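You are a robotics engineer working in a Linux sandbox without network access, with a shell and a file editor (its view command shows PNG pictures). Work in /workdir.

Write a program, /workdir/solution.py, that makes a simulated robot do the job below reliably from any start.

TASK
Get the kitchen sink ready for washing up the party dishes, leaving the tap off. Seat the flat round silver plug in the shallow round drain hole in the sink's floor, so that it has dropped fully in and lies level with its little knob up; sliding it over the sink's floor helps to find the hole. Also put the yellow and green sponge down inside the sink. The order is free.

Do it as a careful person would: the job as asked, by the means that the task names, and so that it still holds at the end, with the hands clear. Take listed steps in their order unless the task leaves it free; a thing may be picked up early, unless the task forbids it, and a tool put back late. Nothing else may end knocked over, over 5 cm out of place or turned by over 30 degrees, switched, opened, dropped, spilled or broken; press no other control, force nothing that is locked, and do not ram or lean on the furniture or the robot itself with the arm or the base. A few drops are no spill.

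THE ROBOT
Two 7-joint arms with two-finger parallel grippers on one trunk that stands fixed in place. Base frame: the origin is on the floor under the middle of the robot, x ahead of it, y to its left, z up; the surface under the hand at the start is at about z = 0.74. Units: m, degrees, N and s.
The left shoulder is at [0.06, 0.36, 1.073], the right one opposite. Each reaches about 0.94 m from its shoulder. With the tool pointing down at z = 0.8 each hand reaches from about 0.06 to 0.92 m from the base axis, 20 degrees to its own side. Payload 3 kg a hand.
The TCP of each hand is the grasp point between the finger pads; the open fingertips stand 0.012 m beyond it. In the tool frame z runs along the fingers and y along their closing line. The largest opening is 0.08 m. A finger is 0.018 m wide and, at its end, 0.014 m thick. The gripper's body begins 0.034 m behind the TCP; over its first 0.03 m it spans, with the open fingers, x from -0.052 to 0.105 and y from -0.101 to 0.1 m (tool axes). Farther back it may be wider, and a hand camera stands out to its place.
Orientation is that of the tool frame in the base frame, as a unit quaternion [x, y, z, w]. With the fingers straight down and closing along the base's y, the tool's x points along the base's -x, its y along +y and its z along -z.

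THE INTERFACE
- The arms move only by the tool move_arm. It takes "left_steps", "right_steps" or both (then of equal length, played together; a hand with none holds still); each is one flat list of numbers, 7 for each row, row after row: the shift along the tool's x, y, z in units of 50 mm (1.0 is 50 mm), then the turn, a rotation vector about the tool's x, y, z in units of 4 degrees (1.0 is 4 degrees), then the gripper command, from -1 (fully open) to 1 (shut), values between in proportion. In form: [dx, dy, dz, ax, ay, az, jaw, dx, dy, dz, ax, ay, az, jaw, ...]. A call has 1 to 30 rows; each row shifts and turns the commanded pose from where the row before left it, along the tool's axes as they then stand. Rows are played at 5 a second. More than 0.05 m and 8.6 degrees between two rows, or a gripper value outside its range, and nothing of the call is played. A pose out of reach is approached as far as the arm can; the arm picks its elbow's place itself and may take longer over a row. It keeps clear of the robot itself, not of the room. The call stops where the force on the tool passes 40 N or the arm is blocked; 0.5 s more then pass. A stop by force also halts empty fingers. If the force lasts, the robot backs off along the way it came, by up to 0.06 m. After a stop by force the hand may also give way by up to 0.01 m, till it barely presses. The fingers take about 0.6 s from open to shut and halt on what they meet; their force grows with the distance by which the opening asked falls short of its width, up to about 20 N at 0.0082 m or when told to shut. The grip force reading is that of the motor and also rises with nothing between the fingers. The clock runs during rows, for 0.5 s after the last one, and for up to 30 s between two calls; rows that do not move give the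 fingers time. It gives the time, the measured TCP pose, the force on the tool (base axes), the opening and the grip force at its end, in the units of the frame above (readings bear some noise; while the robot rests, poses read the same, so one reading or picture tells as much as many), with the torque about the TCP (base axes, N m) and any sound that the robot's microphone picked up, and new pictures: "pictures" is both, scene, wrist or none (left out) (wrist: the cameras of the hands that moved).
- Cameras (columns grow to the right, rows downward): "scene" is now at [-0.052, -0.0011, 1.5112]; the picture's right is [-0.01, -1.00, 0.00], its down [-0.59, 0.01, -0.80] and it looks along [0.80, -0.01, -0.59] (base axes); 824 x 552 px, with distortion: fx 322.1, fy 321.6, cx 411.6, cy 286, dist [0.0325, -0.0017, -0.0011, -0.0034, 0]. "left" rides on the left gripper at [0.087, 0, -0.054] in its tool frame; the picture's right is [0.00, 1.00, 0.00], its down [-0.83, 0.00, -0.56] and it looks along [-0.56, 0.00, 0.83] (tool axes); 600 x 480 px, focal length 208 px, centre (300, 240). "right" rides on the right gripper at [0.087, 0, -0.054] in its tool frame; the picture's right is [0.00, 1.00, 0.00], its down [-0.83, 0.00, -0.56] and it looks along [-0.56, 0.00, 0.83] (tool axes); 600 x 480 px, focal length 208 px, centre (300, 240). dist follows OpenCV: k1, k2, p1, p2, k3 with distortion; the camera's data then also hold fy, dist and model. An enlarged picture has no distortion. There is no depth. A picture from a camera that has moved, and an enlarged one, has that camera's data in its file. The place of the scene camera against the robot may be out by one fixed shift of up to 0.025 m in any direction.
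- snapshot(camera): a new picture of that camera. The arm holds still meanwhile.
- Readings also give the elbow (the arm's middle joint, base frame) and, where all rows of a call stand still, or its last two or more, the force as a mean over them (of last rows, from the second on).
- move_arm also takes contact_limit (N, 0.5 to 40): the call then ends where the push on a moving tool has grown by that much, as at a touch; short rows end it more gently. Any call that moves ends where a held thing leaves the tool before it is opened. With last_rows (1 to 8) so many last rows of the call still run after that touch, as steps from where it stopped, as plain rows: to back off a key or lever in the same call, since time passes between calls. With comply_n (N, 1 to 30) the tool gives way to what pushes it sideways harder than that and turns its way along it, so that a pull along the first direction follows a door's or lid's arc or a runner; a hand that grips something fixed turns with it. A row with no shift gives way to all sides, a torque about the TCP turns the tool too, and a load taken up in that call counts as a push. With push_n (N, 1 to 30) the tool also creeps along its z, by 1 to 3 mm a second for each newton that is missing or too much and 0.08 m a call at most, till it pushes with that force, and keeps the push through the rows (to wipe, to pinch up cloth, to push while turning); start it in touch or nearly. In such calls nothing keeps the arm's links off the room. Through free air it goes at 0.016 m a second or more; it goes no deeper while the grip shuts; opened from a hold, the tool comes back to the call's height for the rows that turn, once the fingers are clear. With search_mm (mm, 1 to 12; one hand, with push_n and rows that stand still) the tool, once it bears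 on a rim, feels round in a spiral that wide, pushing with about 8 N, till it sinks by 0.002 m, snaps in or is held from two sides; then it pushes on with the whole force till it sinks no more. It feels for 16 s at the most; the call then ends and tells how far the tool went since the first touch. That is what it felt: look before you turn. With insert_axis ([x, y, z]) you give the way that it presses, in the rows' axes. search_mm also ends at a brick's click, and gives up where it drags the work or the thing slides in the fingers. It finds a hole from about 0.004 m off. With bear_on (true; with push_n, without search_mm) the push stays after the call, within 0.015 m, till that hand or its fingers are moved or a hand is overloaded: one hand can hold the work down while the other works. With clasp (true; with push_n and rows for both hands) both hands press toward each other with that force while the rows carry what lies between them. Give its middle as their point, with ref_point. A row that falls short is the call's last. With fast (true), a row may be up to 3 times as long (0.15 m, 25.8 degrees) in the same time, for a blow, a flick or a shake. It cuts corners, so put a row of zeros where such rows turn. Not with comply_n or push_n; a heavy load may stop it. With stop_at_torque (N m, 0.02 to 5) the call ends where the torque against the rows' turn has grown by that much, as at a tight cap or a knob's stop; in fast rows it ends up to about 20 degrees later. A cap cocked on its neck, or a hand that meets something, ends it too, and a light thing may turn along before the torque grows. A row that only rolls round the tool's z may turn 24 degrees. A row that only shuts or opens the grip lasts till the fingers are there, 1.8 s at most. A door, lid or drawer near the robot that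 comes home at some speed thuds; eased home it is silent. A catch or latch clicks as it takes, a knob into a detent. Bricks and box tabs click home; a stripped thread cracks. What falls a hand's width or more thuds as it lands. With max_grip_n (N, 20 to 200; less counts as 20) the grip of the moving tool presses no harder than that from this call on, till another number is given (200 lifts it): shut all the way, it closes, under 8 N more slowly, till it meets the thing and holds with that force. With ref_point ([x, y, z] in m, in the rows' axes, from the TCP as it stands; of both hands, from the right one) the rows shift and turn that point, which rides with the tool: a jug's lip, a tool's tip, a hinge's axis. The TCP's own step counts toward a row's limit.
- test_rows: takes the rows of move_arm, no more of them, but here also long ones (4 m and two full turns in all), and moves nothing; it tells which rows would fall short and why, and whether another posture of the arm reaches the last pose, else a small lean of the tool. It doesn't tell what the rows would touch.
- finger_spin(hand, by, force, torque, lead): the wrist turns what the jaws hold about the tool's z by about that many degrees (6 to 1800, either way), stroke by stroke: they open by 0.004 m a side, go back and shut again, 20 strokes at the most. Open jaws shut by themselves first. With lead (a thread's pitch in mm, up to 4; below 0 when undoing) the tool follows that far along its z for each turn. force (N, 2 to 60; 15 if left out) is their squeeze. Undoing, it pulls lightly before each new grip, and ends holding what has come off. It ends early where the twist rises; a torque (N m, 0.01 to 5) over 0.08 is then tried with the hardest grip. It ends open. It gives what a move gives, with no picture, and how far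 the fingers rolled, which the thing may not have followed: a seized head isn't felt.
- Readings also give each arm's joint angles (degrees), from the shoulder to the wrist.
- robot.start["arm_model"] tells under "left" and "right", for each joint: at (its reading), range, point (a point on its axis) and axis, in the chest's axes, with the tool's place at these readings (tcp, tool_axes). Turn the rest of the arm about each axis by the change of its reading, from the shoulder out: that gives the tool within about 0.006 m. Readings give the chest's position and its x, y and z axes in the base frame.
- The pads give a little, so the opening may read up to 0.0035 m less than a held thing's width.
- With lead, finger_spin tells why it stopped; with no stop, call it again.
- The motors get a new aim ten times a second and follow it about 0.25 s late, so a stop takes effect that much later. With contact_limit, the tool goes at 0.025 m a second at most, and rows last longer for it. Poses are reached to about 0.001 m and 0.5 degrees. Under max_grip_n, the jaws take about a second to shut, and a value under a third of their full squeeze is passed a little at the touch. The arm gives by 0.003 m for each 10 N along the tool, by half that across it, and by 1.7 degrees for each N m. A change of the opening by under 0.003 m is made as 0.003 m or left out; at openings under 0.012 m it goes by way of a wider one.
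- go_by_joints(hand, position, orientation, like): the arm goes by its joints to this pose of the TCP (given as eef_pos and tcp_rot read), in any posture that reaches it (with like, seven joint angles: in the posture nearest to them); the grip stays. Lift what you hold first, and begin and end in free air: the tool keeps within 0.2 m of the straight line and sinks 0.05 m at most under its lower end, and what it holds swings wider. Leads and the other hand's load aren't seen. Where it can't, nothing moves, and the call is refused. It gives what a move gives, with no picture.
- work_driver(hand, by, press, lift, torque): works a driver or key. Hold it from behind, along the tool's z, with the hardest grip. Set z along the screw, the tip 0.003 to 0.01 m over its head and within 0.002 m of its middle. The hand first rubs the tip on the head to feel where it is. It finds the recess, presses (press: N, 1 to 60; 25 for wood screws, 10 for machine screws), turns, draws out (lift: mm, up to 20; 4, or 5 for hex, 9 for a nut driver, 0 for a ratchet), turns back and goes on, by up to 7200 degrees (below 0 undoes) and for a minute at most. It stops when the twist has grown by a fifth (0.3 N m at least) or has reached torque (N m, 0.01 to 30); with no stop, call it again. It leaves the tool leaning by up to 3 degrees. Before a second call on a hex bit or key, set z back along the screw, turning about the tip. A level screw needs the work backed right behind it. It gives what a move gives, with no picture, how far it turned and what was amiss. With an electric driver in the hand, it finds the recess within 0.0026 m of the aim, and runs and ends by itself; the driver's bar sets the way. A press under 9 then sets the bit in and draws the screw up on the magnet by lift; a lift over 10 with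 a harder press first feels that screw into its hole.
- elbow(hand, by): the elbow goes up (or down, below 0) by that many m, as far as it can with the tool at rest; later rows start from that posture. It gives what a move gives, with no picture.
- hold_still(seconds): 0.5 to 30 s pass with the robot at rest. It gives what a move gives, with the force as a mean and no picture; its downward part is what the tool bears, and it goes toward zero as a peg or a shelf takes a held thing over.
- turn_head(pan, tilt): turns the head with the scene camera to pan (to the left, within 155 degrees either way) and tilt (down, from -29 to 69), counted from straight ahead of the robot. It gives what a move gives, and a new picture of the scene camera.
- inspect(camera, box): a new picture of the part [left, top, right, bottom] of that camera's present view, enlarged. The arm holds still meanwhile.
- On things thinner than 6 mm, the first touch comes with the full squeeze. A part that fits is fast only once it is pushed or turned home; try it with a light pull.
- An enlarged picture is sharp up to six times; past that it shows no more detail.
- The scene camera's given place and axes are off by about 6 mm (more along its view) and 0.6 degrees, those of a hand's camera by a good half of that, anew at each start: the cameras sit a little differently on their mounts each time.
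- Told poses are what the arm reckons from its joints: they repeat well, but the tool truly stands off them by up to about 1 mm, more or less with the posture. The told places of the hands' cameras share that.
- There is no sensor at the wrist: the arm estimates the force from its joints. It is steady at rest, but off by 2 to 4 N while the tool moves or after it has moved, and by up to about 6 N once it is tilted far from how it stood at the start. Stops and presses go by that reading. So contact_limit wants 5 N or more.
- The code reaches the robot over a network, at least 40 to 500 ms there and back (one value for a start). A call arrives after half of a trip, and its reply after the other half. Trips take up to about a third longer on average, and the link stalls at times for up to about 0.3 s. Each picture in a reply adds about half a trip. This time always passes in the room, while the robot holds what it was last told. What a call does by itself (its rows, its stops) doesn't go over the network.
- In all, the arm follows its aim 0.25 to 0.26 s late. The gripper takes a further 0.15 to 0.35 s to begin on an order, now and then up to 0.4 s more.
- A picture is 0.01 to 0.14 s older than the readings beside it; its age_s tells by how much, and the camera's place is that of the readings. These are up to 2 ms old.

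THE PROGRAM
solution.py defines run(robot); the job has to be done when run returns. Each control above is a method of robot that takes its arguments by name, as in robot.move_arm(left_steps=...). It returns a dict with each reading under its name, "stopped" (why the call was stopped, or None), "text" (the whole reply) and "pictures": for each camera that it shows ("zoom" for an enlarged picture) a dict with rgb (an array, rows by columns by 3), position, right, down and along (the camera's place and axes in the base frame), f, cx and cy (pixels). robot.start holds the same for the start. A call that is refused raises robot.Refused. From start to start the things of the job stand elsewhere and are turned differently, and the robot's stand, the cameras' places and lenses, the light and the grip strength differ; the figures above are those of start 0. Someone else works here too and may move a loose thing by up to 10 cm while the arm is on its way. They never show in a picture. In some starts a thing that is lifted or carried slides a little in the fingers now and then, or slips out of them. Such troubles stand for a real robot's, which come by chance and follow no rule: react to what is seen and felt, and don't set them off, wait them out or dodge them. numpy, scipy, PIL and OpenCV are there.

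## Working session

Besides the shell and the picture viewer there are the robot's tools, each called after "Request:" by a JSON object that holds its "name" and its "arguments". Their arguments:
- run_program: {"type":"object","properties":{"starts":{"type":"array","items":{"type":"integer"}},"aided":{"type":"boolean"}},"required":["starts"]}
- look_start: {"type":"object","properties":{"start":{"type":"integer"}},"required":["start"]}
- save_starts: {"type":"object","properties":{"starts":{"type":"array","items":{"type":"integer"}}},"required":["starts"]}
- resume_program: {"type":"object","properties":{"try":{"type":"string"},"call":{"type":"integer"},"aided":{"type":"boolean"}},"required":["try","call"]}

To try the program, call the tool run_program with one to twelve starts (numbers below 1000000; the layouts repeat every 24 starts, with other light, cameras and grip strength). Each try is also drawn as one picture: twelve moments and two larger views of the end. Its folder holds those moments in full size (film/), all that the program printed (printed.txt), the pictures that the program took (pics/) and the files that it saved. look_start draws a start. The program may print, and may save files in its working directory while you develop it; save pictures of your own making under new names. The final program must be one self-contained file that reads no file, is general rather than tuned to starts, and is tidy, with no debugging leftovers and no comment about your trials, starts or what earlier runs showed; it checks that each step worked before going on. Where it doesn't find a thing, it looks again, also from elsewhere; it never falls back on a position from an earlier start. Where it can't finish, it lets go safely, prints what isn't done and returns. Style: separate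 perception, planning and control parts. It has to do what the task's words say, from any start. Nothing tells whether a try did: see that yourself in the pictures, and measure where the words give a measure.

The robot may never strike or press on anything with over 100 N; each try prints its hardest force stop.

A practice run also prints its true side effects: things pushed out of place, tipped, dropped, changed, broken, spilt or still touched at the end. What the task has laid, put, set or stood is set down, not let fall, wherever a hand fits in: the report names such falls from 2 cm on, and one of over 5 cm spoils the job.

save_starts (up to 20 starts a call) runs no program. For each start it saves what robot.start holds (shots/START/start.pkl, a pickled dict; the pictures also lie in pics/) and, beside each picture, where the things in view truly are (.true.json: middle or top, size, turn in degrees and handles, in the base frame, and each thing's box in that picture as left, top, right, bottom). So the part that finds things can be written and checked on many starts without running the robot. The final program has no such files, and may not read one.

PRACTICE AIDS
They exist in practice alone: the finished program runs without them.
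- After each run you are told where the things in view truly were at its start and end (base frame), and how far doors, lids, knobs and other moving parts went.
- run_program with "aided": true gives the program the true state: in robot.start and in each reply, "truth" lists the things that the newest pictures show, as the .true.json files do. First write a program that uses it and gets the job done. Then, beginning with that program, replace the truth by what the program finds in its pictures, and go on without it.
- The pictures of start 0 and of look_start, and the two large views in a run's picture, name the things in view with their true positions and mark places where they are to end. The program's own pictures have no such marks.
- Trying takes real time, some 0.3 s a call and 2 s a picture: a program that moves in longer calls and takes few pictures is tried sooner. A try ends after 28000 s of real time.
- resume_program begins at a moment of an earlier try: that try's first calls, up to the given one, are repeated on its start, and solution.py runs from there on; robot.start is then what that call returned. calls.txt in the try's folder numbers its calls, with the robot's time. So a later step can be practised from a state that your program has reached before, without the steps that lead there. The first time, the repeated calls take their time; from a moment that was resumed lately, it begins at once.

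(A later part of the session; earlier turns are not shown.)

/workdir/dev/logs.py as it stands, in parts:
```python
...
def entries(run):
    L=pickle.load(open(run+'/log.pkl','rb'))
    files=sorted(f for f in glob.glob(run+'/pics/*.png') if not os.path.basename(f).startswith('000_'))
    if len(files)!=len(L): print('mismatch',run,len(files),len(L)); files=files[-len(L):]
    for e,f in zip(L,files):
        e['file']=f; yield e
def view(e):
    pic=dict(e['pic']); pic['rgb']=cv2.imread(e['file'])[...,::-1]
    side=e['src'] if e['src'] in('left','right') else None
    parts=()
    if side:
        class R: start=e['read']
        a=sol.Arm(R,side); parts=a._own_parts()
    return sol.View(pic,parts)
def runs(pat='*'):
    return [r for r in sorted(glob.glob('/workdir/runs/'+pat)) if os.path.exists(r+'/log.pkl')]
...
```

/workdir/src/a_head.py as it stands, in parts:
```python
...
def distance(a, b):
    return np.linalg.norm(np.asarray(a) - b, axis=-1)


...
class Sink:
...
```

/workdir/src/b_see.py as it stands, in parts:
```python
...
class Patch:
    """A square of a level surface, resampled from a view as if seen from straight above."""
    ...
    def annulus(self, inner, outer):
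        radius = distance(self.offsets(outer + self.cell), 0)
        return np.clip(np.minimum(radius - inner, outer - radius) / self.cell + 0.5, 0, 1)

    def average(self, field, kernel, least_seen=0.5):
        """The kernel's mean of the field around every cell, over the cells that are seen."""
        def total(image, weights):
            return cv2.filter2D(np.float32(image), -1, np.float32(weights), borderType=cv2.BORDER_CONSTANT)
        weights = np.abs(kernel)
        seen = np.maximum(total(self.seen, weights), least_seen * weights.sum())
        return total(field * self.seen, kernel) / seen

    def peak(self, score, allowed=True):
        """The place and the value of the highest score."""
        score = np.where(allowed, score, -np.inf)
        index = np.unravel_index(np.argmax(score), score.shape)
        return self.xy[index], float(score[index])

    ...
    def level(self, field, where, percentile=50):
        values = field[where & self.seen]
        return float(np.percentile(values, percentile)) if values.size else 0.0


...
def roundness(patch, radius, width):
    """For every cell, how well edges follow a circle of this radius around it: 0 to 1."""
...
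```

View /tmp/m.png

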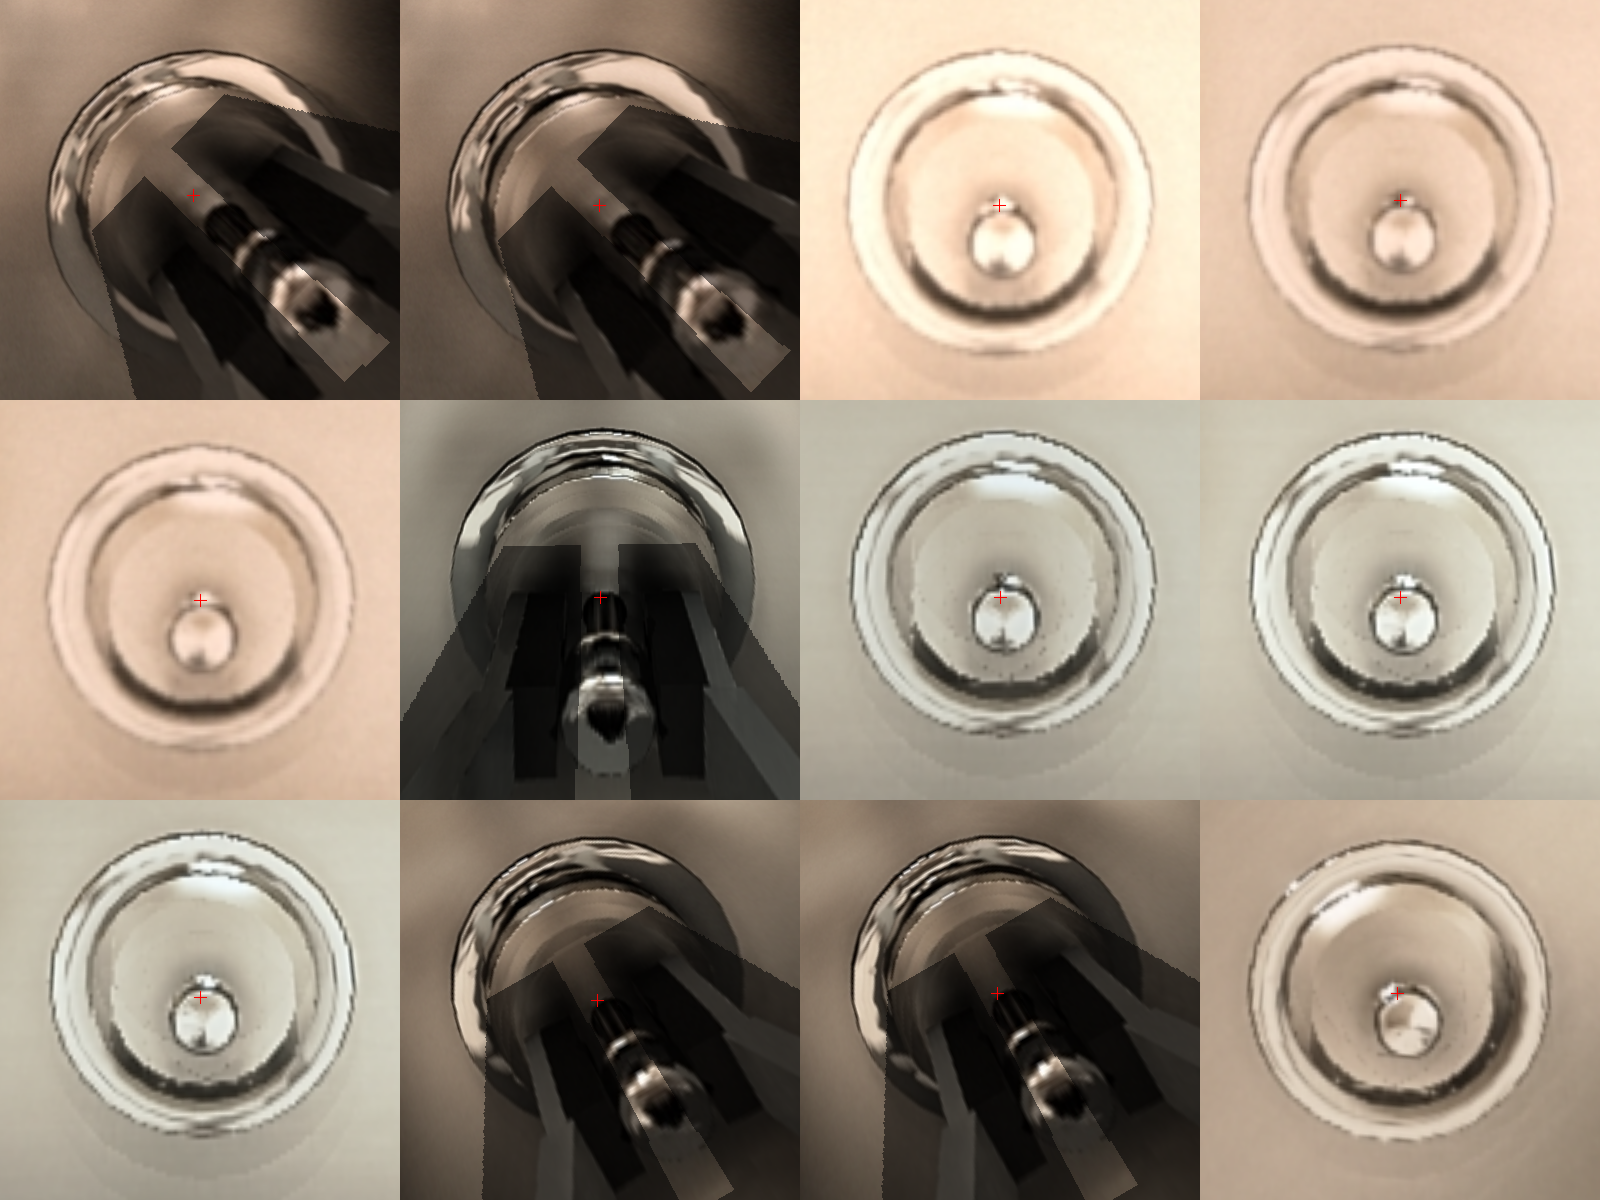

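```bash
cd /workdir && for r in 003_start1 004_start1 005_start5 006_start13 007_start13 008_start13 010_start6; do echo "== $r $(wc -l < runs/$r/printed.txt)"; head -c 1500 runs/$r/printed.txt | cut -c1-150 | head -8; echo ...; tail -n 12 runs/$r/printed.txt | cut -c1-150; done
```

```text
== 003_start1 115
<class 'list'>
 go [0.4  0.45 1.25] t 3.4 [0.3992, 0.4501, 1.2508] [0.001, 1.0, -0.002, 0.002] F [-0.8, -0.2, -0.8] w 0.0801 0.0 q [12.4, -39.2, -18.4, 126.3, -11.3,
 go [0.597 0.01  1.05 ] t 6.8 [0.5981, 0.0107, 1.0506] [0.001, 1.0, -0.001, 0.0] F [-1.2, -1.7, -1.8] w 0.0801 0.1 q [20.4, 20.1, 16.4, 95.3, -6.2, 65
time: 6.8
left_eef_pos: [0.3993, 0.4497, 1.2507]
left_tcp_rot: [0.0, 1.0, 0.0, 0.001]
left_force: [-0.7, 0.8, -0.6]
left_ft_torque: [-0.05, -0.1, -0.13]
...
right_gripper_width: 0.0
right_finger_force: 26.7
right_joint angles: [-4.4, 65.4, 3.3, 62.6, -3.9, 52.1, -0.6]
right_elbow: [0.381, -0.3801, 1.1299]
right joints allow a turn about the tool's z of: [130.0, -220.0]
chest position: [-0.0002, 0.0003, 1.0731]
chest axes: [[1.0, 0.0, 0.0003], [0.0, 1.0, -0.0001], [-0.0003, 0.0001, 1.0]]
head pan, tilt: [5.6, 38.8]
grip -0.2 t 28.6 [0.8227, -0.3902, 0.7524] [0.0, 1.0, 0.0, 0.0] F [-0.7, -0.7, 2.6] w 0.0477 0.0 q [-4.4, 65.3, 3.3, 62.7, -3.9, 52.1, -0.6] None
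 go [ 0.823 -0.39   0.82 ] t 30.8 [0.822, -0.3898, 0.8148] [0.0, 1.0, -0.001, -0.003] F [-0.6, 0.0, -1.3] w 0.0477 0.0 q [-4.5, 58.1, 3.4, 66.2, -3.6,
grip -1 t 32.0 [0.8219, -0.3898, 0.8162] [0.0, 1.0, -0.001, -0.003] F [0.0, -1.3, -0.7] w 0.0795 0.0 q [-4.5, 58.0, 3.4, 66.2, -3.6, 56.2, -0.6] None
zoom [220, 159, 380, 320] {'position': array([ 0.7357, -0.3903,  0.8695]), 'right': array([ 1.0e-04,  1.0e+00, -2.3e-03]), 'down': array([0.829 , 0.00
== 004_start1 46
 go [0.4  0.45 1.25] t 3.4 [0.3996, 0.4498, 1.2507] [0.001, 1.0, -0.002, 0.002] F [-0.8, -0.1, -1.0] w 0.0801 0.0 q [12.4, -39.2, -18.4, 126.3, -11.3,
 go [0.597 0.01  1.   ] t 7.0 [0.597, 0.0099, 1.0004] [0.001, 1.0, -0.001, 0.0] F [-0.3, -1.5, 0.6] w 0.0801 0.1 q [20.8, 22.4, 15.7, 99.5, -7.0, 59.1
PLUG {'name': 'plug', 'centre': [0.597, 0.01, 0.923], 'size': [0.068, 0.068, 0.027], 'yaw': -18.0, 'tilt': 0, 'foot_top_z': [0.91, 0.937], 'handles': 
 go [0.597 0.01  0.96 ] t 8.2 [0.5961, 0.0101, 0.9596] [0.001, 1.0, 0.0, 0.0] F [-0.6, -1.4, 0.1] w 0.0801 0.1 q [21.1, 25.1, 15.1, 101.9, -7.9, 54.1,
 go [0.597 0.01  0.933] t 10.1 [0.5977, 0.0105, 0.9337] [0.0, 1.0, 0.0, 0.0] F [0.8, -1.2, 1.5] w 0.0801 0.1 q [21.5, 27.3, 14.7, 102.5, -8.6, 51.3, 4
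grip 1 t 12.1 [0.5978, 0.0105, 0.9336] [0.0, 1.0, -0.001, 0.0] F [1.1, -0.9, 1.8] w 0.0198 33.7 q [21.5, 27.4, 14.6, 102.4, -8.7, 51.3, 40.0] None
 go [0.597 0.01  0.945] t 13.5 [0.5971, 0.0104, 0.9449] [0.0, 1.0, 0.0, 0.0] F [0.0, -1.3, 0.4] w 0.0198 34.1 q [21.3, 26.3, 14.8, 102.2, -8.3, 52.5, 
PLUG {'name': 'plug', 'centre': [0.596, 0.011, 0.935], 'size': [0.068, 0.068, 0.027], 'yaw': -18.0, 'tilt': 0, 'foot_top_z': [0.921, 0.949], 'handles'
...
 go [0.595 0.011 0.97 ] t 45.5 [0.5947, 0.0111, 0.9693] [-0.001, 1.0, 0.001, 0.001] F [0.0, -1.3, 0.1] w 0.0801 0.0 q [21.8, 24.1, 14.5, 101.8, -7.2, 
PLUG {'name': 'plug', 'centre': [0.595, 0.011, 0.923], 'size': [0.068, 0.068, 0.027], 'yaw': -36.0, 'tilt': 0, 'foot_top_z': [0.91, 0.937], 'handles':
 go [0.595 0.011 0.96 ] t 46.5 [0.5951, 0.0113, 0.9603] [-0.001, 1.0, 0.001, 0.001] F [0.1, -0.3, 0.1] w 0.0801 0.1 q [21.9, 24.8, 14.4, 102.1, -7.4, 
 go [0.595 0.011 0.933] t 48.3 [0.5957, 0.0101, 0.9329] [0.003, 1.0, -0.003, -0.002] F [-1.6, 0.8, 0.6] w 0.0801 0.2 q [22.3, 27.2, 13.8, 102.6, -8.2,
grip 1 t 49.9 [0.5957, 0.0102, 0.9329] [0.003, 1.0, -0.003, -0.002] F [-0.5, 0.4, -0.4] w 0.0192 33.8 q [22.3, 27.2, 13.8, 102.6, -8.2, 51.5, 40.1] No
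 go [0.595 0.011 0.945] t 51.5 [0.5947, 0.0106, 0.9454] [-0.002, 1.0, 0.002, -0.003] F [-1.0, -1.9, -2.2] w 0.0192 34.3 q [21.9, 26.0, 14.3, 102.6, -7
PLUG {'name': 'plug', 'centre': [0.595, 0.011, 0.936], 'size': [0.068, 0.068, 0.027], 'yaw': -35.0, 'tilt': 1, 'foot_top_z': [0.922, 0.95], 'handles':
 go [0.595 0.011 0.978] t 53.6 [0.5947, 0.012, 0.9789] [0.004, 1.0, -0.002, 0.002] F [-1.4, -0.7, -0.6] w 0.0192 33.9 q [22.2, 23.5, 14.4, 101.2, -7.3
PLUG {'name': 'plug', 'centre': [0.595, 0.012, 0.97], 'size': [0.068, 0.068, 0.027], 'yaw': -36.0, 'tilt': 1, 'foot_top_z': [0.956, 0.984], 'handles':
 go [0.595 0.011 0.933] t 56.3 [0.595, 0.011, 0.9327] [-0.002, 1.0, 0.001, 0.002] F [-0.7, -0.9, 3.4] w 0.0192 33.4 q [22.2, 26.9, 13.9, 103.2, -8.1, 
grip -1 t 57.7 [0.5948, 0.0105, 0.9322] [-0.002, 1.0, 0.0, 0.002] F [-0.5, -0.5, 1.0] w 0.0795 0.1 q [22.3, 26.9, 13.8, 103.2, -8.1, 50.6, 39.7] None
 go [0.595 0.011 0.97 ] t 58.8 [0.5957, 0.0109, 0.9704] [-0.002, 1.0, 0.001, -0.001] F [0.7, -0.9, -1.7] w 0.0795 0.0 q [21.9, 24.2, 14.4, 101.4, -6.9
== 005_start5 14
 go [0.4  0.45 1.25] t 3.0 [0.4001, 0.4499, 1.2499] [0.0, 1.0, -0.001, 0.001] F [1.5, -0.9, 1.3] w 0.08 0.1 
 go [0.659 0.056 1.   ] t 6.5 [0.6591, 0.0556, 0.9995] [0.0, 1.0, -0.001, -0.001] F [0.9, -0.8, 0.1] w 0.08 0.2 
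   PLUG ([0.659, 0.056, 0.923], 0, [0.91, 0.937], [[0.659, 0.056, 0.932]], [0.068, 0.068, 0.027])
 go [0.659 0.056 0.96 ] t 7.5 [0.6589, 0.0554, 0.9593] [-0.001, 1.0, -0.001, -0.001] F [-0.3, 0.3, -0.6] w 0.08 0.1 
 go [0.659 0.056 0.93 ] t 9.4 [0.6595, 0.0555, 0.9289] [-0.001, 1.0, 0.0, -0.001] F [0.8, 0.4, 0.6] w 0.08 0.0 
grip 1 t 11.0 [0.6595, 0.0554, 0.9289] [-0.001, 1.0, 0.0, -0.001] F [0.7, 0.5, 0.6] w 0.0 26.4 
 go [0.659 0.056 0.96 ] t 12.4 [0.6591, 0.0555, 0.9594] [-0.001, 1.0, 0.0, -0.001] F [-0.4, 1.6, -2.6] w 0.0 26.2 
 go [ 0.793 -0.34   0.96 ] t 15.8 [0.7933, -0.3408, 0.9594] [-0.001, 1.0, 0.001, -0.002] F [0.1, 0.3, -0.3] w 0.0 26.0 
...
   PLUG ([0.659, 0.056, 0.923], 0, [0.91, 0.937], [[0.659, 0.056, 0.932]], [0.068, 0.068, 0.027])
 go [0.659 0.056 0.96 ] t 7.5 [0.6589, 0.0554, 0.9593] [-0.001, 1.0, -0.001, -0.001] F [-0.3, 0.3, -0.6] w 0.08 0.1 
 go [0.659 0.056 0.93 ] t 9.4 [0.6595, 0.0555, 0.9289] [-0.001, 1.0, 0.0, -0.001] F [0.8, 0.4, 0.6] w 0.08 0.0 
grip 1 t 11.0 [0.6595, 0.0554, 0.9289] [-0.001, 1.0, 0.0, -0.001] F [0.7, 0.5, 0.6] w 0.0 26.4 
 go [0.659 0.056 0.96 ] t 12.4 [0.6591, 0.0555, 0.9594] [-0.001, 1.0, 0.0, -0.001] F [-0.4, 1.6, -2.6] w 0.0 26.2 
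 go [ 0.793 -0.34   0.96 ] t 15.8 [0.7933, -0.3408, 0.9594] [-0.001, 1.0, 0.001, -0.002] F [0.1, 0.3, -0.3] w 0.0 26.0 
 go [ 0.823 -0.34   0.78 ] t 18.0 [0.8235, -0.3409, 0.7795] [-0.001, 1.0, 0.0, -0.001] F [0.0, 0.3, -1.1] w 0.0 26.2 
   PLUG ([0.743, 0.082, 0.923], 0, [0.91, 0.937], [[0.743, 0.082, 0.932]], [0.068, 0.068, 0.027])
offset 0 0
 go [ 0.823 -0.34   0.775] t 18.9 [0.8235, -0.3411, 0.7743] [-0.001, 1.0, 0.0, -0.001] F [0.1, -0.3, -0.6] w 0.0 26.2 
 go [ 0.823 -0.34   0.745] t 21.8 [0.8234, -0.3406, 0.7518] [-0.001, 1.0, 0.0, -0.001] F [0.0, 0.4, 0.8] w 0.0 26.0 stopped in row 11 (right hand): th
   PLUG ([0.743, 0.082, 0.923], 0, [0.91, 0.937], [[0.743, 0.082, 0.932]], [0.068, 0.068, 0.027])
== 006_start13 57
 go [0.4  0.45 1.25] t 3.0 [0.3998, 0.4498, 1.2504] [0.0, 1.0, -0.001, 0.001] F [2.1, 0.1, 1.5] w 0.08 0.0 
 go [0.695 0.055 0.98 ] t 6.6 [0.695, 0.0545, 0.981] [0.001, 1.0, 0.0, -0.001] F [-1.3, 0.7, 0.6] w 0.08 0.1 
 go [0.695 0.055 0.93 ] t 8.3 [0.6952, 0.0553, 0.9307] [0.0, 1.0, 0.001, 0.0] F [2.3, 1.0, -0.3] w 0.08 0.1 
   PLUG ([0.695, 0.055, 0.923], 0, [0.91, 0.937], [[0.695, 0.055, 0.932]], [0.068, 0.068, 0.027])
grip 1 t 9.9 [0.6952, 0.0552, 0.9302] [0.0, 1.0, 0.001, -0.001] F [2.3, 0.4, 0.4] w 0.02 38.2 
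 go [0.695 0.055 0.96 ] t 11.2 [0.6953, 0.0548, 0.9597] [0.0, 1.0, 0.0, -0.001] F [-0.8, -0.2, -1.8] w 0.02 38.3 
 go [ 0.793 -0.34   0.96 ] t 14.6 [0.7936, -0.3395, 0.9596] [0.0, 1.0, 0.001, -0.001] F [-0.6, -0.5, -0.7] w 0.02 37.8 
 go [ 0.823 -0.34   0.78 ] t 16.8 [0.824, -0.3396, 0.7803] [0.0, 1.0, 0.001, 0.0] F [-0.1, 0.7, -1.8] w 0.02 37.8 
...
 go [ 0.823 -0.343  0.775] t 46.0 [0.8224, -0.3429, 0.7747] [0.0, 1.0, -0.001, -0.001] F [0.4, -1.0, -1.7] w 0.0197 37.9 
 go [ 0.823 -0.343  0.745] t 48.2 [0.8227, -0.3431, 0.7602] [0.0, 1.0, -0.001, -0.001] F [-0.6, -0.6, -0.1] w 0.0197 38.0 stopped in row 7 (right hand
   PLUG ([0.823, -0.343, 0.754], 0, [0.74, 0.767], [[0.823, -0.343, 0.763]], [0.068, 0.068, 0.027])
 go [ 0.8227 -0.3431  0.775 ] t 49.1 [0.822, -0.3427, 0.7746] [0.0, 1.0, -0.001, -0.001] F [-0.1, 0.0, -2.6] w 0.0197 37.9 
 go [ 0.823 -0.34   0.775] t 49.9 [0.8226, -0.3393, 0.7747] [0.0, 1.0, -0.002, -0.001] F [0.7, -0.8, -2.7] w 0.0197 37.9 
 go [ 0.823 -0.34   0.745] t 52.1 [0.8231, -0.3396, 0.7601] [0.0, 1.0, -0.001, -0.001] F [0.7, -0.4, -0.6] w 0.0197 37.8 stopped in row 8 (right hand)
push t 53.7 [0.8236, -0.3396, 0.7599] [0.0, 1.0, 0.0, 0.001] F [-3.6, -1.0, 8.1] w 0.0197 37.9 
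   TEXT []
grip -1 t 56.0 [0.8236, -0.3395, 0.76] [-0.001, 1.0, 0.0, 0.001] F [0.7, 0.1, -0.7] w 0.08 0.1 
   PLUG ([0.824, -0.34, 0.753], 0, [0.74, 0.767], [[0.824, -0.34, 0.762]], [0.068, 0.068, 0.027])
 go [ 0.823 -0.34   0.82 ] t 58.4 [0.8219, -0.3407, 0.8157] [-0.001, 1.0, 0.0, 0.001] F [0.5, 0.0, -1.3] w 0.08 0.0 
   PLUG ([0.824, -0.34, 0.753], 0, [0.74, 0.767], [[0.824, -0.34, 0.762]], [0.068, 0.068, 0.027])
== 007_start13 33
offset 0 0 [-0.0004 -0.0005  0.0203] [-0.2, -1.1, 0.2] 0.02
offset 0 0.009 [0.0004 0.0094 0.0202] [0.5, -1.2, 1.4] 0.02
offset 0 0.012 [-0.0003  0.0119  0.0204] [0.8, 0.0, -0.5] 0.02
offset 0 0.015 [-0.0003  0.0147  0.0201] [0.2, -0.4, -0.4] 0.02
offset 0 0.02 [0.0002 0.02   0.02  ] [-0.2, 0.8, 0.2] 0.02
offset 0 0.03 [0.0001 0.0298 0.0201] [0.2, 0.2, -0.2] 0.02
offset 0 0.045 [0.0008 0.0454 0.02  ] [0.3, 0.0, -1.4] 0.02
offset 0 0.06 [-0.001   0.0605  0.0201] [-0.9, 0.2, 0.4] 0.0197
...
offset -0.012 0 [-0.012  -0.0001  0.0201] [-0.2, 0.4, -0.2] 0.0197
offset -0.02 0 [-0.0202 -0.0001  0.0201] [-0.1, -0.4, 0.1] 0.0197
   PLUG ([0.823, -0.245, 0.753], 0, [0.74, 0.767], [[0.823, -0.245, 0.762]], [0.068, 0.068, 0.027])
offset 0 0 [0.0001 0.0001 0.0116] [0.7, -0.3, 0.6] 0.0
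offset -0.01 0 [-0.0094 -0.0001  0.0115] [0.0, -0.7, 0.6] 0.0
offset -0.02 0 [-0.0202  0.0001  0.0116] [-0.3, 0.1, 0.8] 0.0
offset -0.025 0 [-0.0252 -0.0002  0.0118] [-0.1, -0.3, 1.1] 0.0
offset -0.03 0 [-0.0298  0.0003  0.0117] [0.0, -1.5, -0.3] 0.0
offset -0.035 0 [-0.0348 -0.0004  0.0115] [-0.2, -0.5, 0.8] 0.0
offset -0.04 0 [-0.0401  0.0005  0.0117] [0.9, -0.1, 0.4] 0.0
offset -0.05 0 [-0.0495 -0.0003  0.0115] [0.0, 0.5, 2.0] 0.0099
offset -0.06 0 [-0.06   -0.0003  0.0117] [0.4, -1.6, 0.7] 0.0
== 008_start13 18
 go [ 0.823 -0.34   0.775] t 17.7 [0.8226, -0.3406, 0.7744] [0.0, 1.0, 0.001, 0.0] F [1.1, -0.2, -1.6] w 0.02 38.0 
 go [ 0.823 -0.34   0.745] t 19.8 [0.8226, -0.3405, 0.7603] [0.0, 1.0, 0.001, 0.0] F [-0.2, -1.1, 0.2] w 0.02 38.3 stopped in row 7 (right hand): the 
search t 37.0 [0.829, -0.3383, 0.7597] [0.0, 1.0, 0.002, 0.001] F [-4.0, 4.2, 8.3] w 0.0197 37.8 
   TEXT ['the right tool went since the first touch: [0.0059, 0.0021, -0.0001]']
   PLUG ([0.829, -0.338, 0.753], 0, [0.74, 0.767], [[0.829, -0.338, 0.762]], [0.068, 0.068, 0.027])
 go [ 0.823 -0.34   0.775] t 37.9 [0.8217, -0.3434, 0.7695] [0.0, 1.0, -0.003, -0.001] F [1.0, -0.2, -2.3] w 0.0197 38.1 
 go [ 0.823 -0.34   0.745] t 39.7 [0.8222, -0.3431, 0.7602] [0.0, 1.0, -0.003, 0.0] F [0.2, -1.0, -0.7] w 0.0197 37.4 stopped in row 6 (right hand): t
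push t 42.4 [0.8252, -0.3429, 0.7593] [0.001, 1.0, -0.003, 0.008] F [-11.6, -1.1, 28.1] w 0.0197 38.1 
...
 go [ 0.823 -0.34   0.745] t 39.7 [0.8222, -0.3431, 0.7602] [0.0, 1.0, -0.003, 0.0] F [0.2, -1.0, -0.7] w 0.0197 37.4 stopped in row 6 (right hand): t
push t 42.4 [0.8252, -0.3429, 0.7593] [0.001, 1.0, -0.003, 0.008] F [-11.6, -1.1, 28.1] w 0.0197 38.1 
   TEXT []
   PLUG ([0.825, -0.343, 0.753], 0, [0.74, 0.767], [[0.825, -0.343, 0.762]], [0.068, 0.068, 0.027])
 go [ 0.823 -0.34   0.78 ] t 43.2 [0.8199, -0.3396, 0.7618] [0.001, 1.0, -0.002, -0.007] F [0.7, -1.4, -0.6] w 0.0197 38.3 
 go [ 0.803 -0.34   0.98 ] t 45.3 [0.8033, -0.3406, 0.9617] [0.001, 1.0, -0.002, -0.008] F [0.1, 0.3, -1.7] w 0.0197 38.1 
 go [ 0.62 -0.1   1.  ] t 48.1 [0.6205, -0.1016, 0.9856] [-0.003, 1.0, -0.002, -0.01] F [0.5, -0.7, -1.4] w 0.0197 37.5 
 go [ 0.62 -0.1   1.15] t 49.8 [0.6233, -0.1013, 1.1353] [-0.003, 1.0, -0.002, -0.01] F [1.3, -0.9, -2.5] w 0.0197 38.2 
 go [ 0.62 -0.    1.2 ] t 54.0 [0.6242, -0.0017, 1.1852] [-0.538, 0.545, 0.459, 0.45] F [2.1, -0.2, -1.0] w 0.0197 38.6 
 go [0.62 0.22 1.2 ] t 57.9 [0.6199, 0.219, 1.2006] [0.58, 0.578, -0.407, 0.406] F [-3.5, 0.4, 1.1] w 0.08 0.1 
   PLUG ([0.624, 0.006, 1.184], 79, [1.138, 1.231], [[0.624, -0.003, 1.186]], [0.068, 0.068, 0.027])
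   PLUG ([0.624, 0.005, 1.184], 79, [1.137, 1.231], [[0.624, -0.004, 1.186]], [0.068, 0.068, 0.027])
== 010_start6 66
   SPONGE [0.575, -0.008, 0.926] 83.0 0.942
 go [0.36 0.42 1.27] t 3.3 [0.36, 0.4201, 1.2701] [0.0, 1.0, -0.001, 0.0] F [0.5, 1.1, -0.7] w 0.08 0.0 
 go [ 0.575 -0.008  1.05 ] t 6.7 [0.5745, -0.0075, 1.051] [-0.001, 1.0, -0.002, 0.0] F [1.1, -0.6, -1.2] w 0.08 0.1 
grip 1 t 8.9 [0.5745, -0.0076, 1.0499] [-0.001, 1.0, -0.001, 0.0] F [1.1, -0.1, -0.6] w 0.0 25.4 
 go [ 0.575 -0.008  0.965] t 10.3 [0.5753, -0.0079, 0.9654] [-0.001, 1.0, -0.001, -0.001] F [0.7, 0.9, 0.1] w 0.0 25.7 
   SPONGE [0.575, -0.008, 0.926] 83.0 0.942
 go [ 0.575 -0.008  0.965] t 11.4 [0.5754, -0.0081, 0.9654] [-0.001, 1.0, -0.001, 0.0] F [0.7, 0.3, 0.6] w 0.0 26.2 
 go [ 0.575 -0.008  0.93 ] t 13.6 [0.5753, -0.0079, 0.9536] [-0.001, 1.0, -0.001, 0.0] F [2.0, 1.0, 2.4] w 0.0 25.8 stopped in row 7 (right hand): the
...
   SPONGE [0.628, 0.036, 0.948] 77.3 0.966
 go [0.628 0.037 0.965] t 69.3 [0.6284, 0.036, 0.9636] [-0.624, 0.782, 0.001, -0.002] F [2.6, 0.8, 0.2] w 0.0183 32.0 
 go [ 0.8   -0.275  0.965] t 72.5 [0.7998, -0.2757, 0.9633] [-0.704, 0.71, 0.002, 0.0] F [-0.1, 0.5, 1.0] w 0.0183 31.4 
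 go [ 0.8   -0.275  0.785] t 74.7 [0.7995, -0.2752, 0.7833] [0.707, -0.707, -0.001, 0.0] F [0.4, 0.4, 1.5] w 0.0183 31.9 
   SPONGE [0.799, -0.275, 0.783] 89.3 0.801
 go [ 0.8   -0.275  0.745] t 78.1 [0.8001, -0.2749, 0.7569] [0.707, -0.707, -0.001, 0.0] F [2.1, 1.3, 0.8] w 0.0183 31.6 stopped in row 12 (right hand
   SPONGE [0.8, -0.275, 0.757] -90.0 0.776
grip -1 t 81.1 [0.7998, -0.2747, 0.7557] [0.707, -0.707, -0.002, 0.001] F [-0.3, 0.8, 0.2] w 0.08 0.2 
 go [ 0.8   -0.275  0.85 ] t 82.7 [0.7988, -0.2752, 0.849] [0.707, -0.707, -0.002, 0.001] F [0.0, -1.0, 0.1] w 0.08 0.1 
   SPONGE [0.799, -0.275, 0.756] -90.0 0.772
 go [ 0.78  -0.275  1.   ] t 84.8 [0.7797, -0.2757, 0.9993] [0.707, -0.707, -0.002, 0.001] F [0.7, 0.1, -0.7] w 0.08 0.1 
   SPONGE [0.799, -0.275, 0.756] -90.0 0.772
```

```bash
cd /workdir && cat > dev/t6.py <<'EOF'
import sys; sys.path.insert(0,'dev')
from logs import *
s=sol
def black(patch):
    dark=patch.brightness<patch.level(patch.brightness,patch.seen)-0.7
    return patch.average(dark,patch.annulus(0.0205,0.0285))-patch.average(dark,patch.annulus(0.031,0.039)+patch.annulus(0.010,0.018))
for r in runs('01[13]*'):
    bias=None; n=0
    for e in entries(r):
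        if e['cam']!='zoom': continue
        c=e['calls'][0]; sink=s.Sink(c[1],c[2]); v=view(e)
        p=s.Patch(v,sink.drain,0.13,s.FLOOR_Z,0.0007); xy,sc=p.peak(black(p))
        t=e['truth'].get('plug'); 
        print(e['file'][14:],'black %.2f'%sc,np.round(xy,4),t and t['centre'])
        h=e['truth'].get('kitchen sink plug hole')
        if sc>0.7: dr=xy
        if h: true=np.array(h['top'][:2])
        if t and t['centre'][2]<0.8 and t['tilt']<10:
            for rad,z in[(0.034,0.002),(0.0345,0.001),(0.028,0.0075),(0.0098,0.021),(0.0098,0.023),(0.009,0.021),(0.0105,0.021)]:
                p=s.Patch(v,dr,0.06,s.FLOOR_Z+z,0.0007); q,b=p.peak(s.roundness(p,rad,0.002),s.distance(p.xy,dr)<0.012)
                print('     ',rad,z,'%.2f'%b,np.round((q-dr-(np.array(t['centre'][:2])-true))*1000,1))
        n+=1
        if n>5: break
EOF
python3 dev/t6.py
```

```text
Traceback (most recent call last):
  File "/workdir/dev/t6.py", line 12, in <module>
    p=s.Patch(v,sink.drain,0.13,s.FLOOR_Z,0.0007); xy,sc=p.peak(black(p))
                                                                ~~~~~^^^
  File "/workdir/dev/t6.py", line 6, in black
    return patch.average(dark,patch.annulus(0.0205,0.0285))-patch.average(dark,patch.annulus(0.031,0.039)+patch.annulus(0.010,0.018))
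                                                                               ~~~~~~~~~~~~~~~~~~~~~~~~~~^~~~~~~~~~~~~~~~~~~~~~~~~~~
ValueError: operands could not be broadcast together with shapes (115,115) (55,55) 
```

```bash
cd /workdir && sed -i 's/patch.annulus(0.031,0.039)+patch.annulus(0.010,0.018))/patch.annulus(0.031,0.039))*0.5-0.5*patch.average(dark,patch.annulus(0.01,0.018))/' dev/t6.py && python3 dev/t6.py
```

```text
011_start0/pics/008_zoom.png black 0.92 [ 0.8211 -0.286 ] [0.815, 0.141, 0.923]
011_start0/pics/133_zoom.png black 0.93 [ 0.8214 -0.2858] [0.632, -0.054, 0.926]
011_start0/pics/136_zoom.png black 0.93 [ 0.8211 -0.2856] [0.632, -0.054, 0.926]
011_start0/pics/158_zoom.png black 0.93 [ 0.8218 -0.2863] [0.688, -0.131, 0.757]
011_start0/pics/173_zoom.png black 0.93 [ 0.8218 -0.2856] [0.688, -0.122, 0.757]
011_start0/pics/208_zoom.png black 0.93 [ 0.8218 -0.2863] [0.687, -0.122, 0.757]
013_start13/pics/008_zoom.png black 0.91 [ 0.8246 -0.3392] [0.695, 0.055, 0.923]
013_start13/pics/050_zoom.png black 0.17 [ 0.8351 -0.3396] [0.823, -0.34, 0.753]
      0.034 0.002 0.58 [ 0.2 -0.5]
      0.0345 0.001 0.58 [ 0.9 -0.5]
      0.028 0.0075 0.40 [-1.2 -0.5]
      0.0098 0.021 0.37 [ 1.6 -1.2]
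      0.0098 0.023 0.36 [ 0.9 -1.2]
      0.009 0.021 0.43 [ 2.3 -0.5]
      0.0105 0.021 0.27 [ 0.9 -0.5]
013_start13/pics/076_zoom.png black 0.30 [ 0.8092 -0.4588] [0.823, -0.34, 0.753]
      0.034 0.002 0.59 [ 0.2 -0.5]
      0.0345 0.001 0.60 [ 0.9 -0.5]
      0.028 0.0075 0.43 [-1.2 -0.5]
      0.0098 0.021 0.36 [ 2.3 -1.2]
      0.0098 0.023 0.36 [0.9 0.9]
      0.009 0.021 0.44 [ 1.6 -0.5]
      0.0105 0.021 0.26 [2.3 1.6]
013_start13/pics/079_zoom.png black 0.31 [ 0.8092 -0.4588] [0.823, -0.34, 0.753]
      0.034 0.002 0.58 [ 0.2 -0.5]
      0.0345 0.001 0.59 [ 0.9 -0.5]
      0.028 0.0075 0.44 [-1.2 -0.5]
      0.0098 0.021 0.36 [2.3 0.2]
      0.0098 0.023 0.35 [ 0.2 -1.9]
      0.009 0.021 0.42 [ 1.6 -0.5]
      0.0105 0.021 0.28 [0.9 0.2]
013_start18/pics/007_zoom.png black 0.97 [ 0.8267 -0.3924] [0.931, -0.047, 0.923]
013_start18/pics/066_zoom.png black 0.97 [ 0.8261 -0.3924] [0.931, -0.047, 0.923]
013_start18/pics/070_zoom.png black 0.97 [ 0.826  -0.3926] [0.931, -0.047, 0.923]
013_start18/pics/084_zoom.png black 0.97 [ 0.826  -0.3926] [0.931, -0.047, 0.923]
013_start22/pics/008_zoom.png black 0.94 [ 0.8197 -0.3392] [0.645, -0.021, 0.923]
013_start22/pics/057_zoom.png black 0.94 [ 0.8198 -0.3396] [0.662, -0.052, 0.925]
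013_start22/pics/089_zoom.png black 0.23 [ 0.8295 -0.3384] [0.822, -0.34, 0.753]
      0.034 0.002 0.64 [1.2 0.9]
      0.0345 0.001 0.65 [1.2 0.9]
      0.028 0.0075 0.41 [-0.9  0.9]
      0.0098 0.021 0.53 [1.9 0.9]
      0.0098 0.023 0.51 [1.2 0.9]
      0.009 0.021 0.61 [1.9 0.9]
      0.0105 0.021 0.40 [1.2 0.9]
013_start22/pics/136_zoom.png black 0.29 [ 0.805  -0.4567] [0.822, -0.34, 0.753]
      0.034 0.002 0.65 [1.2 0.9]
      0.0345 0.001 0.64 [1.9 0.9]
      0.028 0.0075 0.42 [-0.9  0.2]
      0.0098 0.021 0.54 [1.9 0.2]
      0.0098 0.023 0.53 [1.2 0.2]
      0.009 0.021 0.61 [1.9 0.2]
      0.0105 0.021 0.44 [1.2 0.9]
013_start22/pics/139_zoom.png black 0.29 [ 0.805  -0.4567] [0.822, -0.34, 0.753]
      0.034 0.002 0.65 [1.2 0.9]
      0.0345 0.001 0.64 [1.9 0.9]
      0.028 0.0075 0.42 [-0.9  0.2]
      0.0098 0.021 0.52 [1.9 0.2]
      0.0098 0.023 0.53 [1.2 0.2]
      0.009 0.021 0.60 [1.9 0.2]
      0.0105 0.021 0.44 [1.2 0.9]
013_start7/pics/008_zoom.png black 0.94 [0.8235 0.3423] [0.458, 0.489, 0.923]
013_start7/pics/043_zoom.png black 0.30 [0.937 0.216] [0.822, 0.341, 0.753]
      0.034 0.002 0.62 [-0.5  0.5]
      0.0345 0.001 0.58 [-0.5  1.2]
      0.028 0.0075 0.46 [-1.9  0.5]
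      0.0098 0.021 0.45 [0.9 0.5]
      0.0098 0.023 0.44 [-2.6 -0.9]
      0.009 0.021 0.55 [0.2 0.5]
      0.0105 0.021 0.37 [-1.2 -1.6]
013_start7/pics/089_zoom.png black 0.27 [0.9356 0.2162] [0.822, 0.341, 0.753]
      0.034 0.002 0.63 [-0.5  1.2]
      0.0345 0.001 0.61 [-1.2  1.9]
      0.028 0.0075 0.48 [-1.9  0.5]
      0.0098 0.021 0.41 [0.9 0.5]
      0.0098 0.023 0.42 [-0.5  0.5]
      0.009 0.021 0.50 [0.2 0.5]
      0.0105 0.021 0.36 [-2.6  1.2]
013_start7/pics/092_zoom.png black 0.28 [0.9349 0.2155] [0.822, 0.341, 0.753]
      0.034 0.002 0.64 [-1.2  1.2]
      0.0345 0.001 0.64 [-1.2  1.9]
      0.028 0.0075 0.48 [-1.9  0.5]
      0.0098 0.021 0.44 [0.9 0.5]
      0.0098 0.023 0.43 [0.2 0.5]
      0.009 0.021 0.53 [0.2 0.5]
      0.0105 0.021 0.35 [-1.9 -0.2]
```

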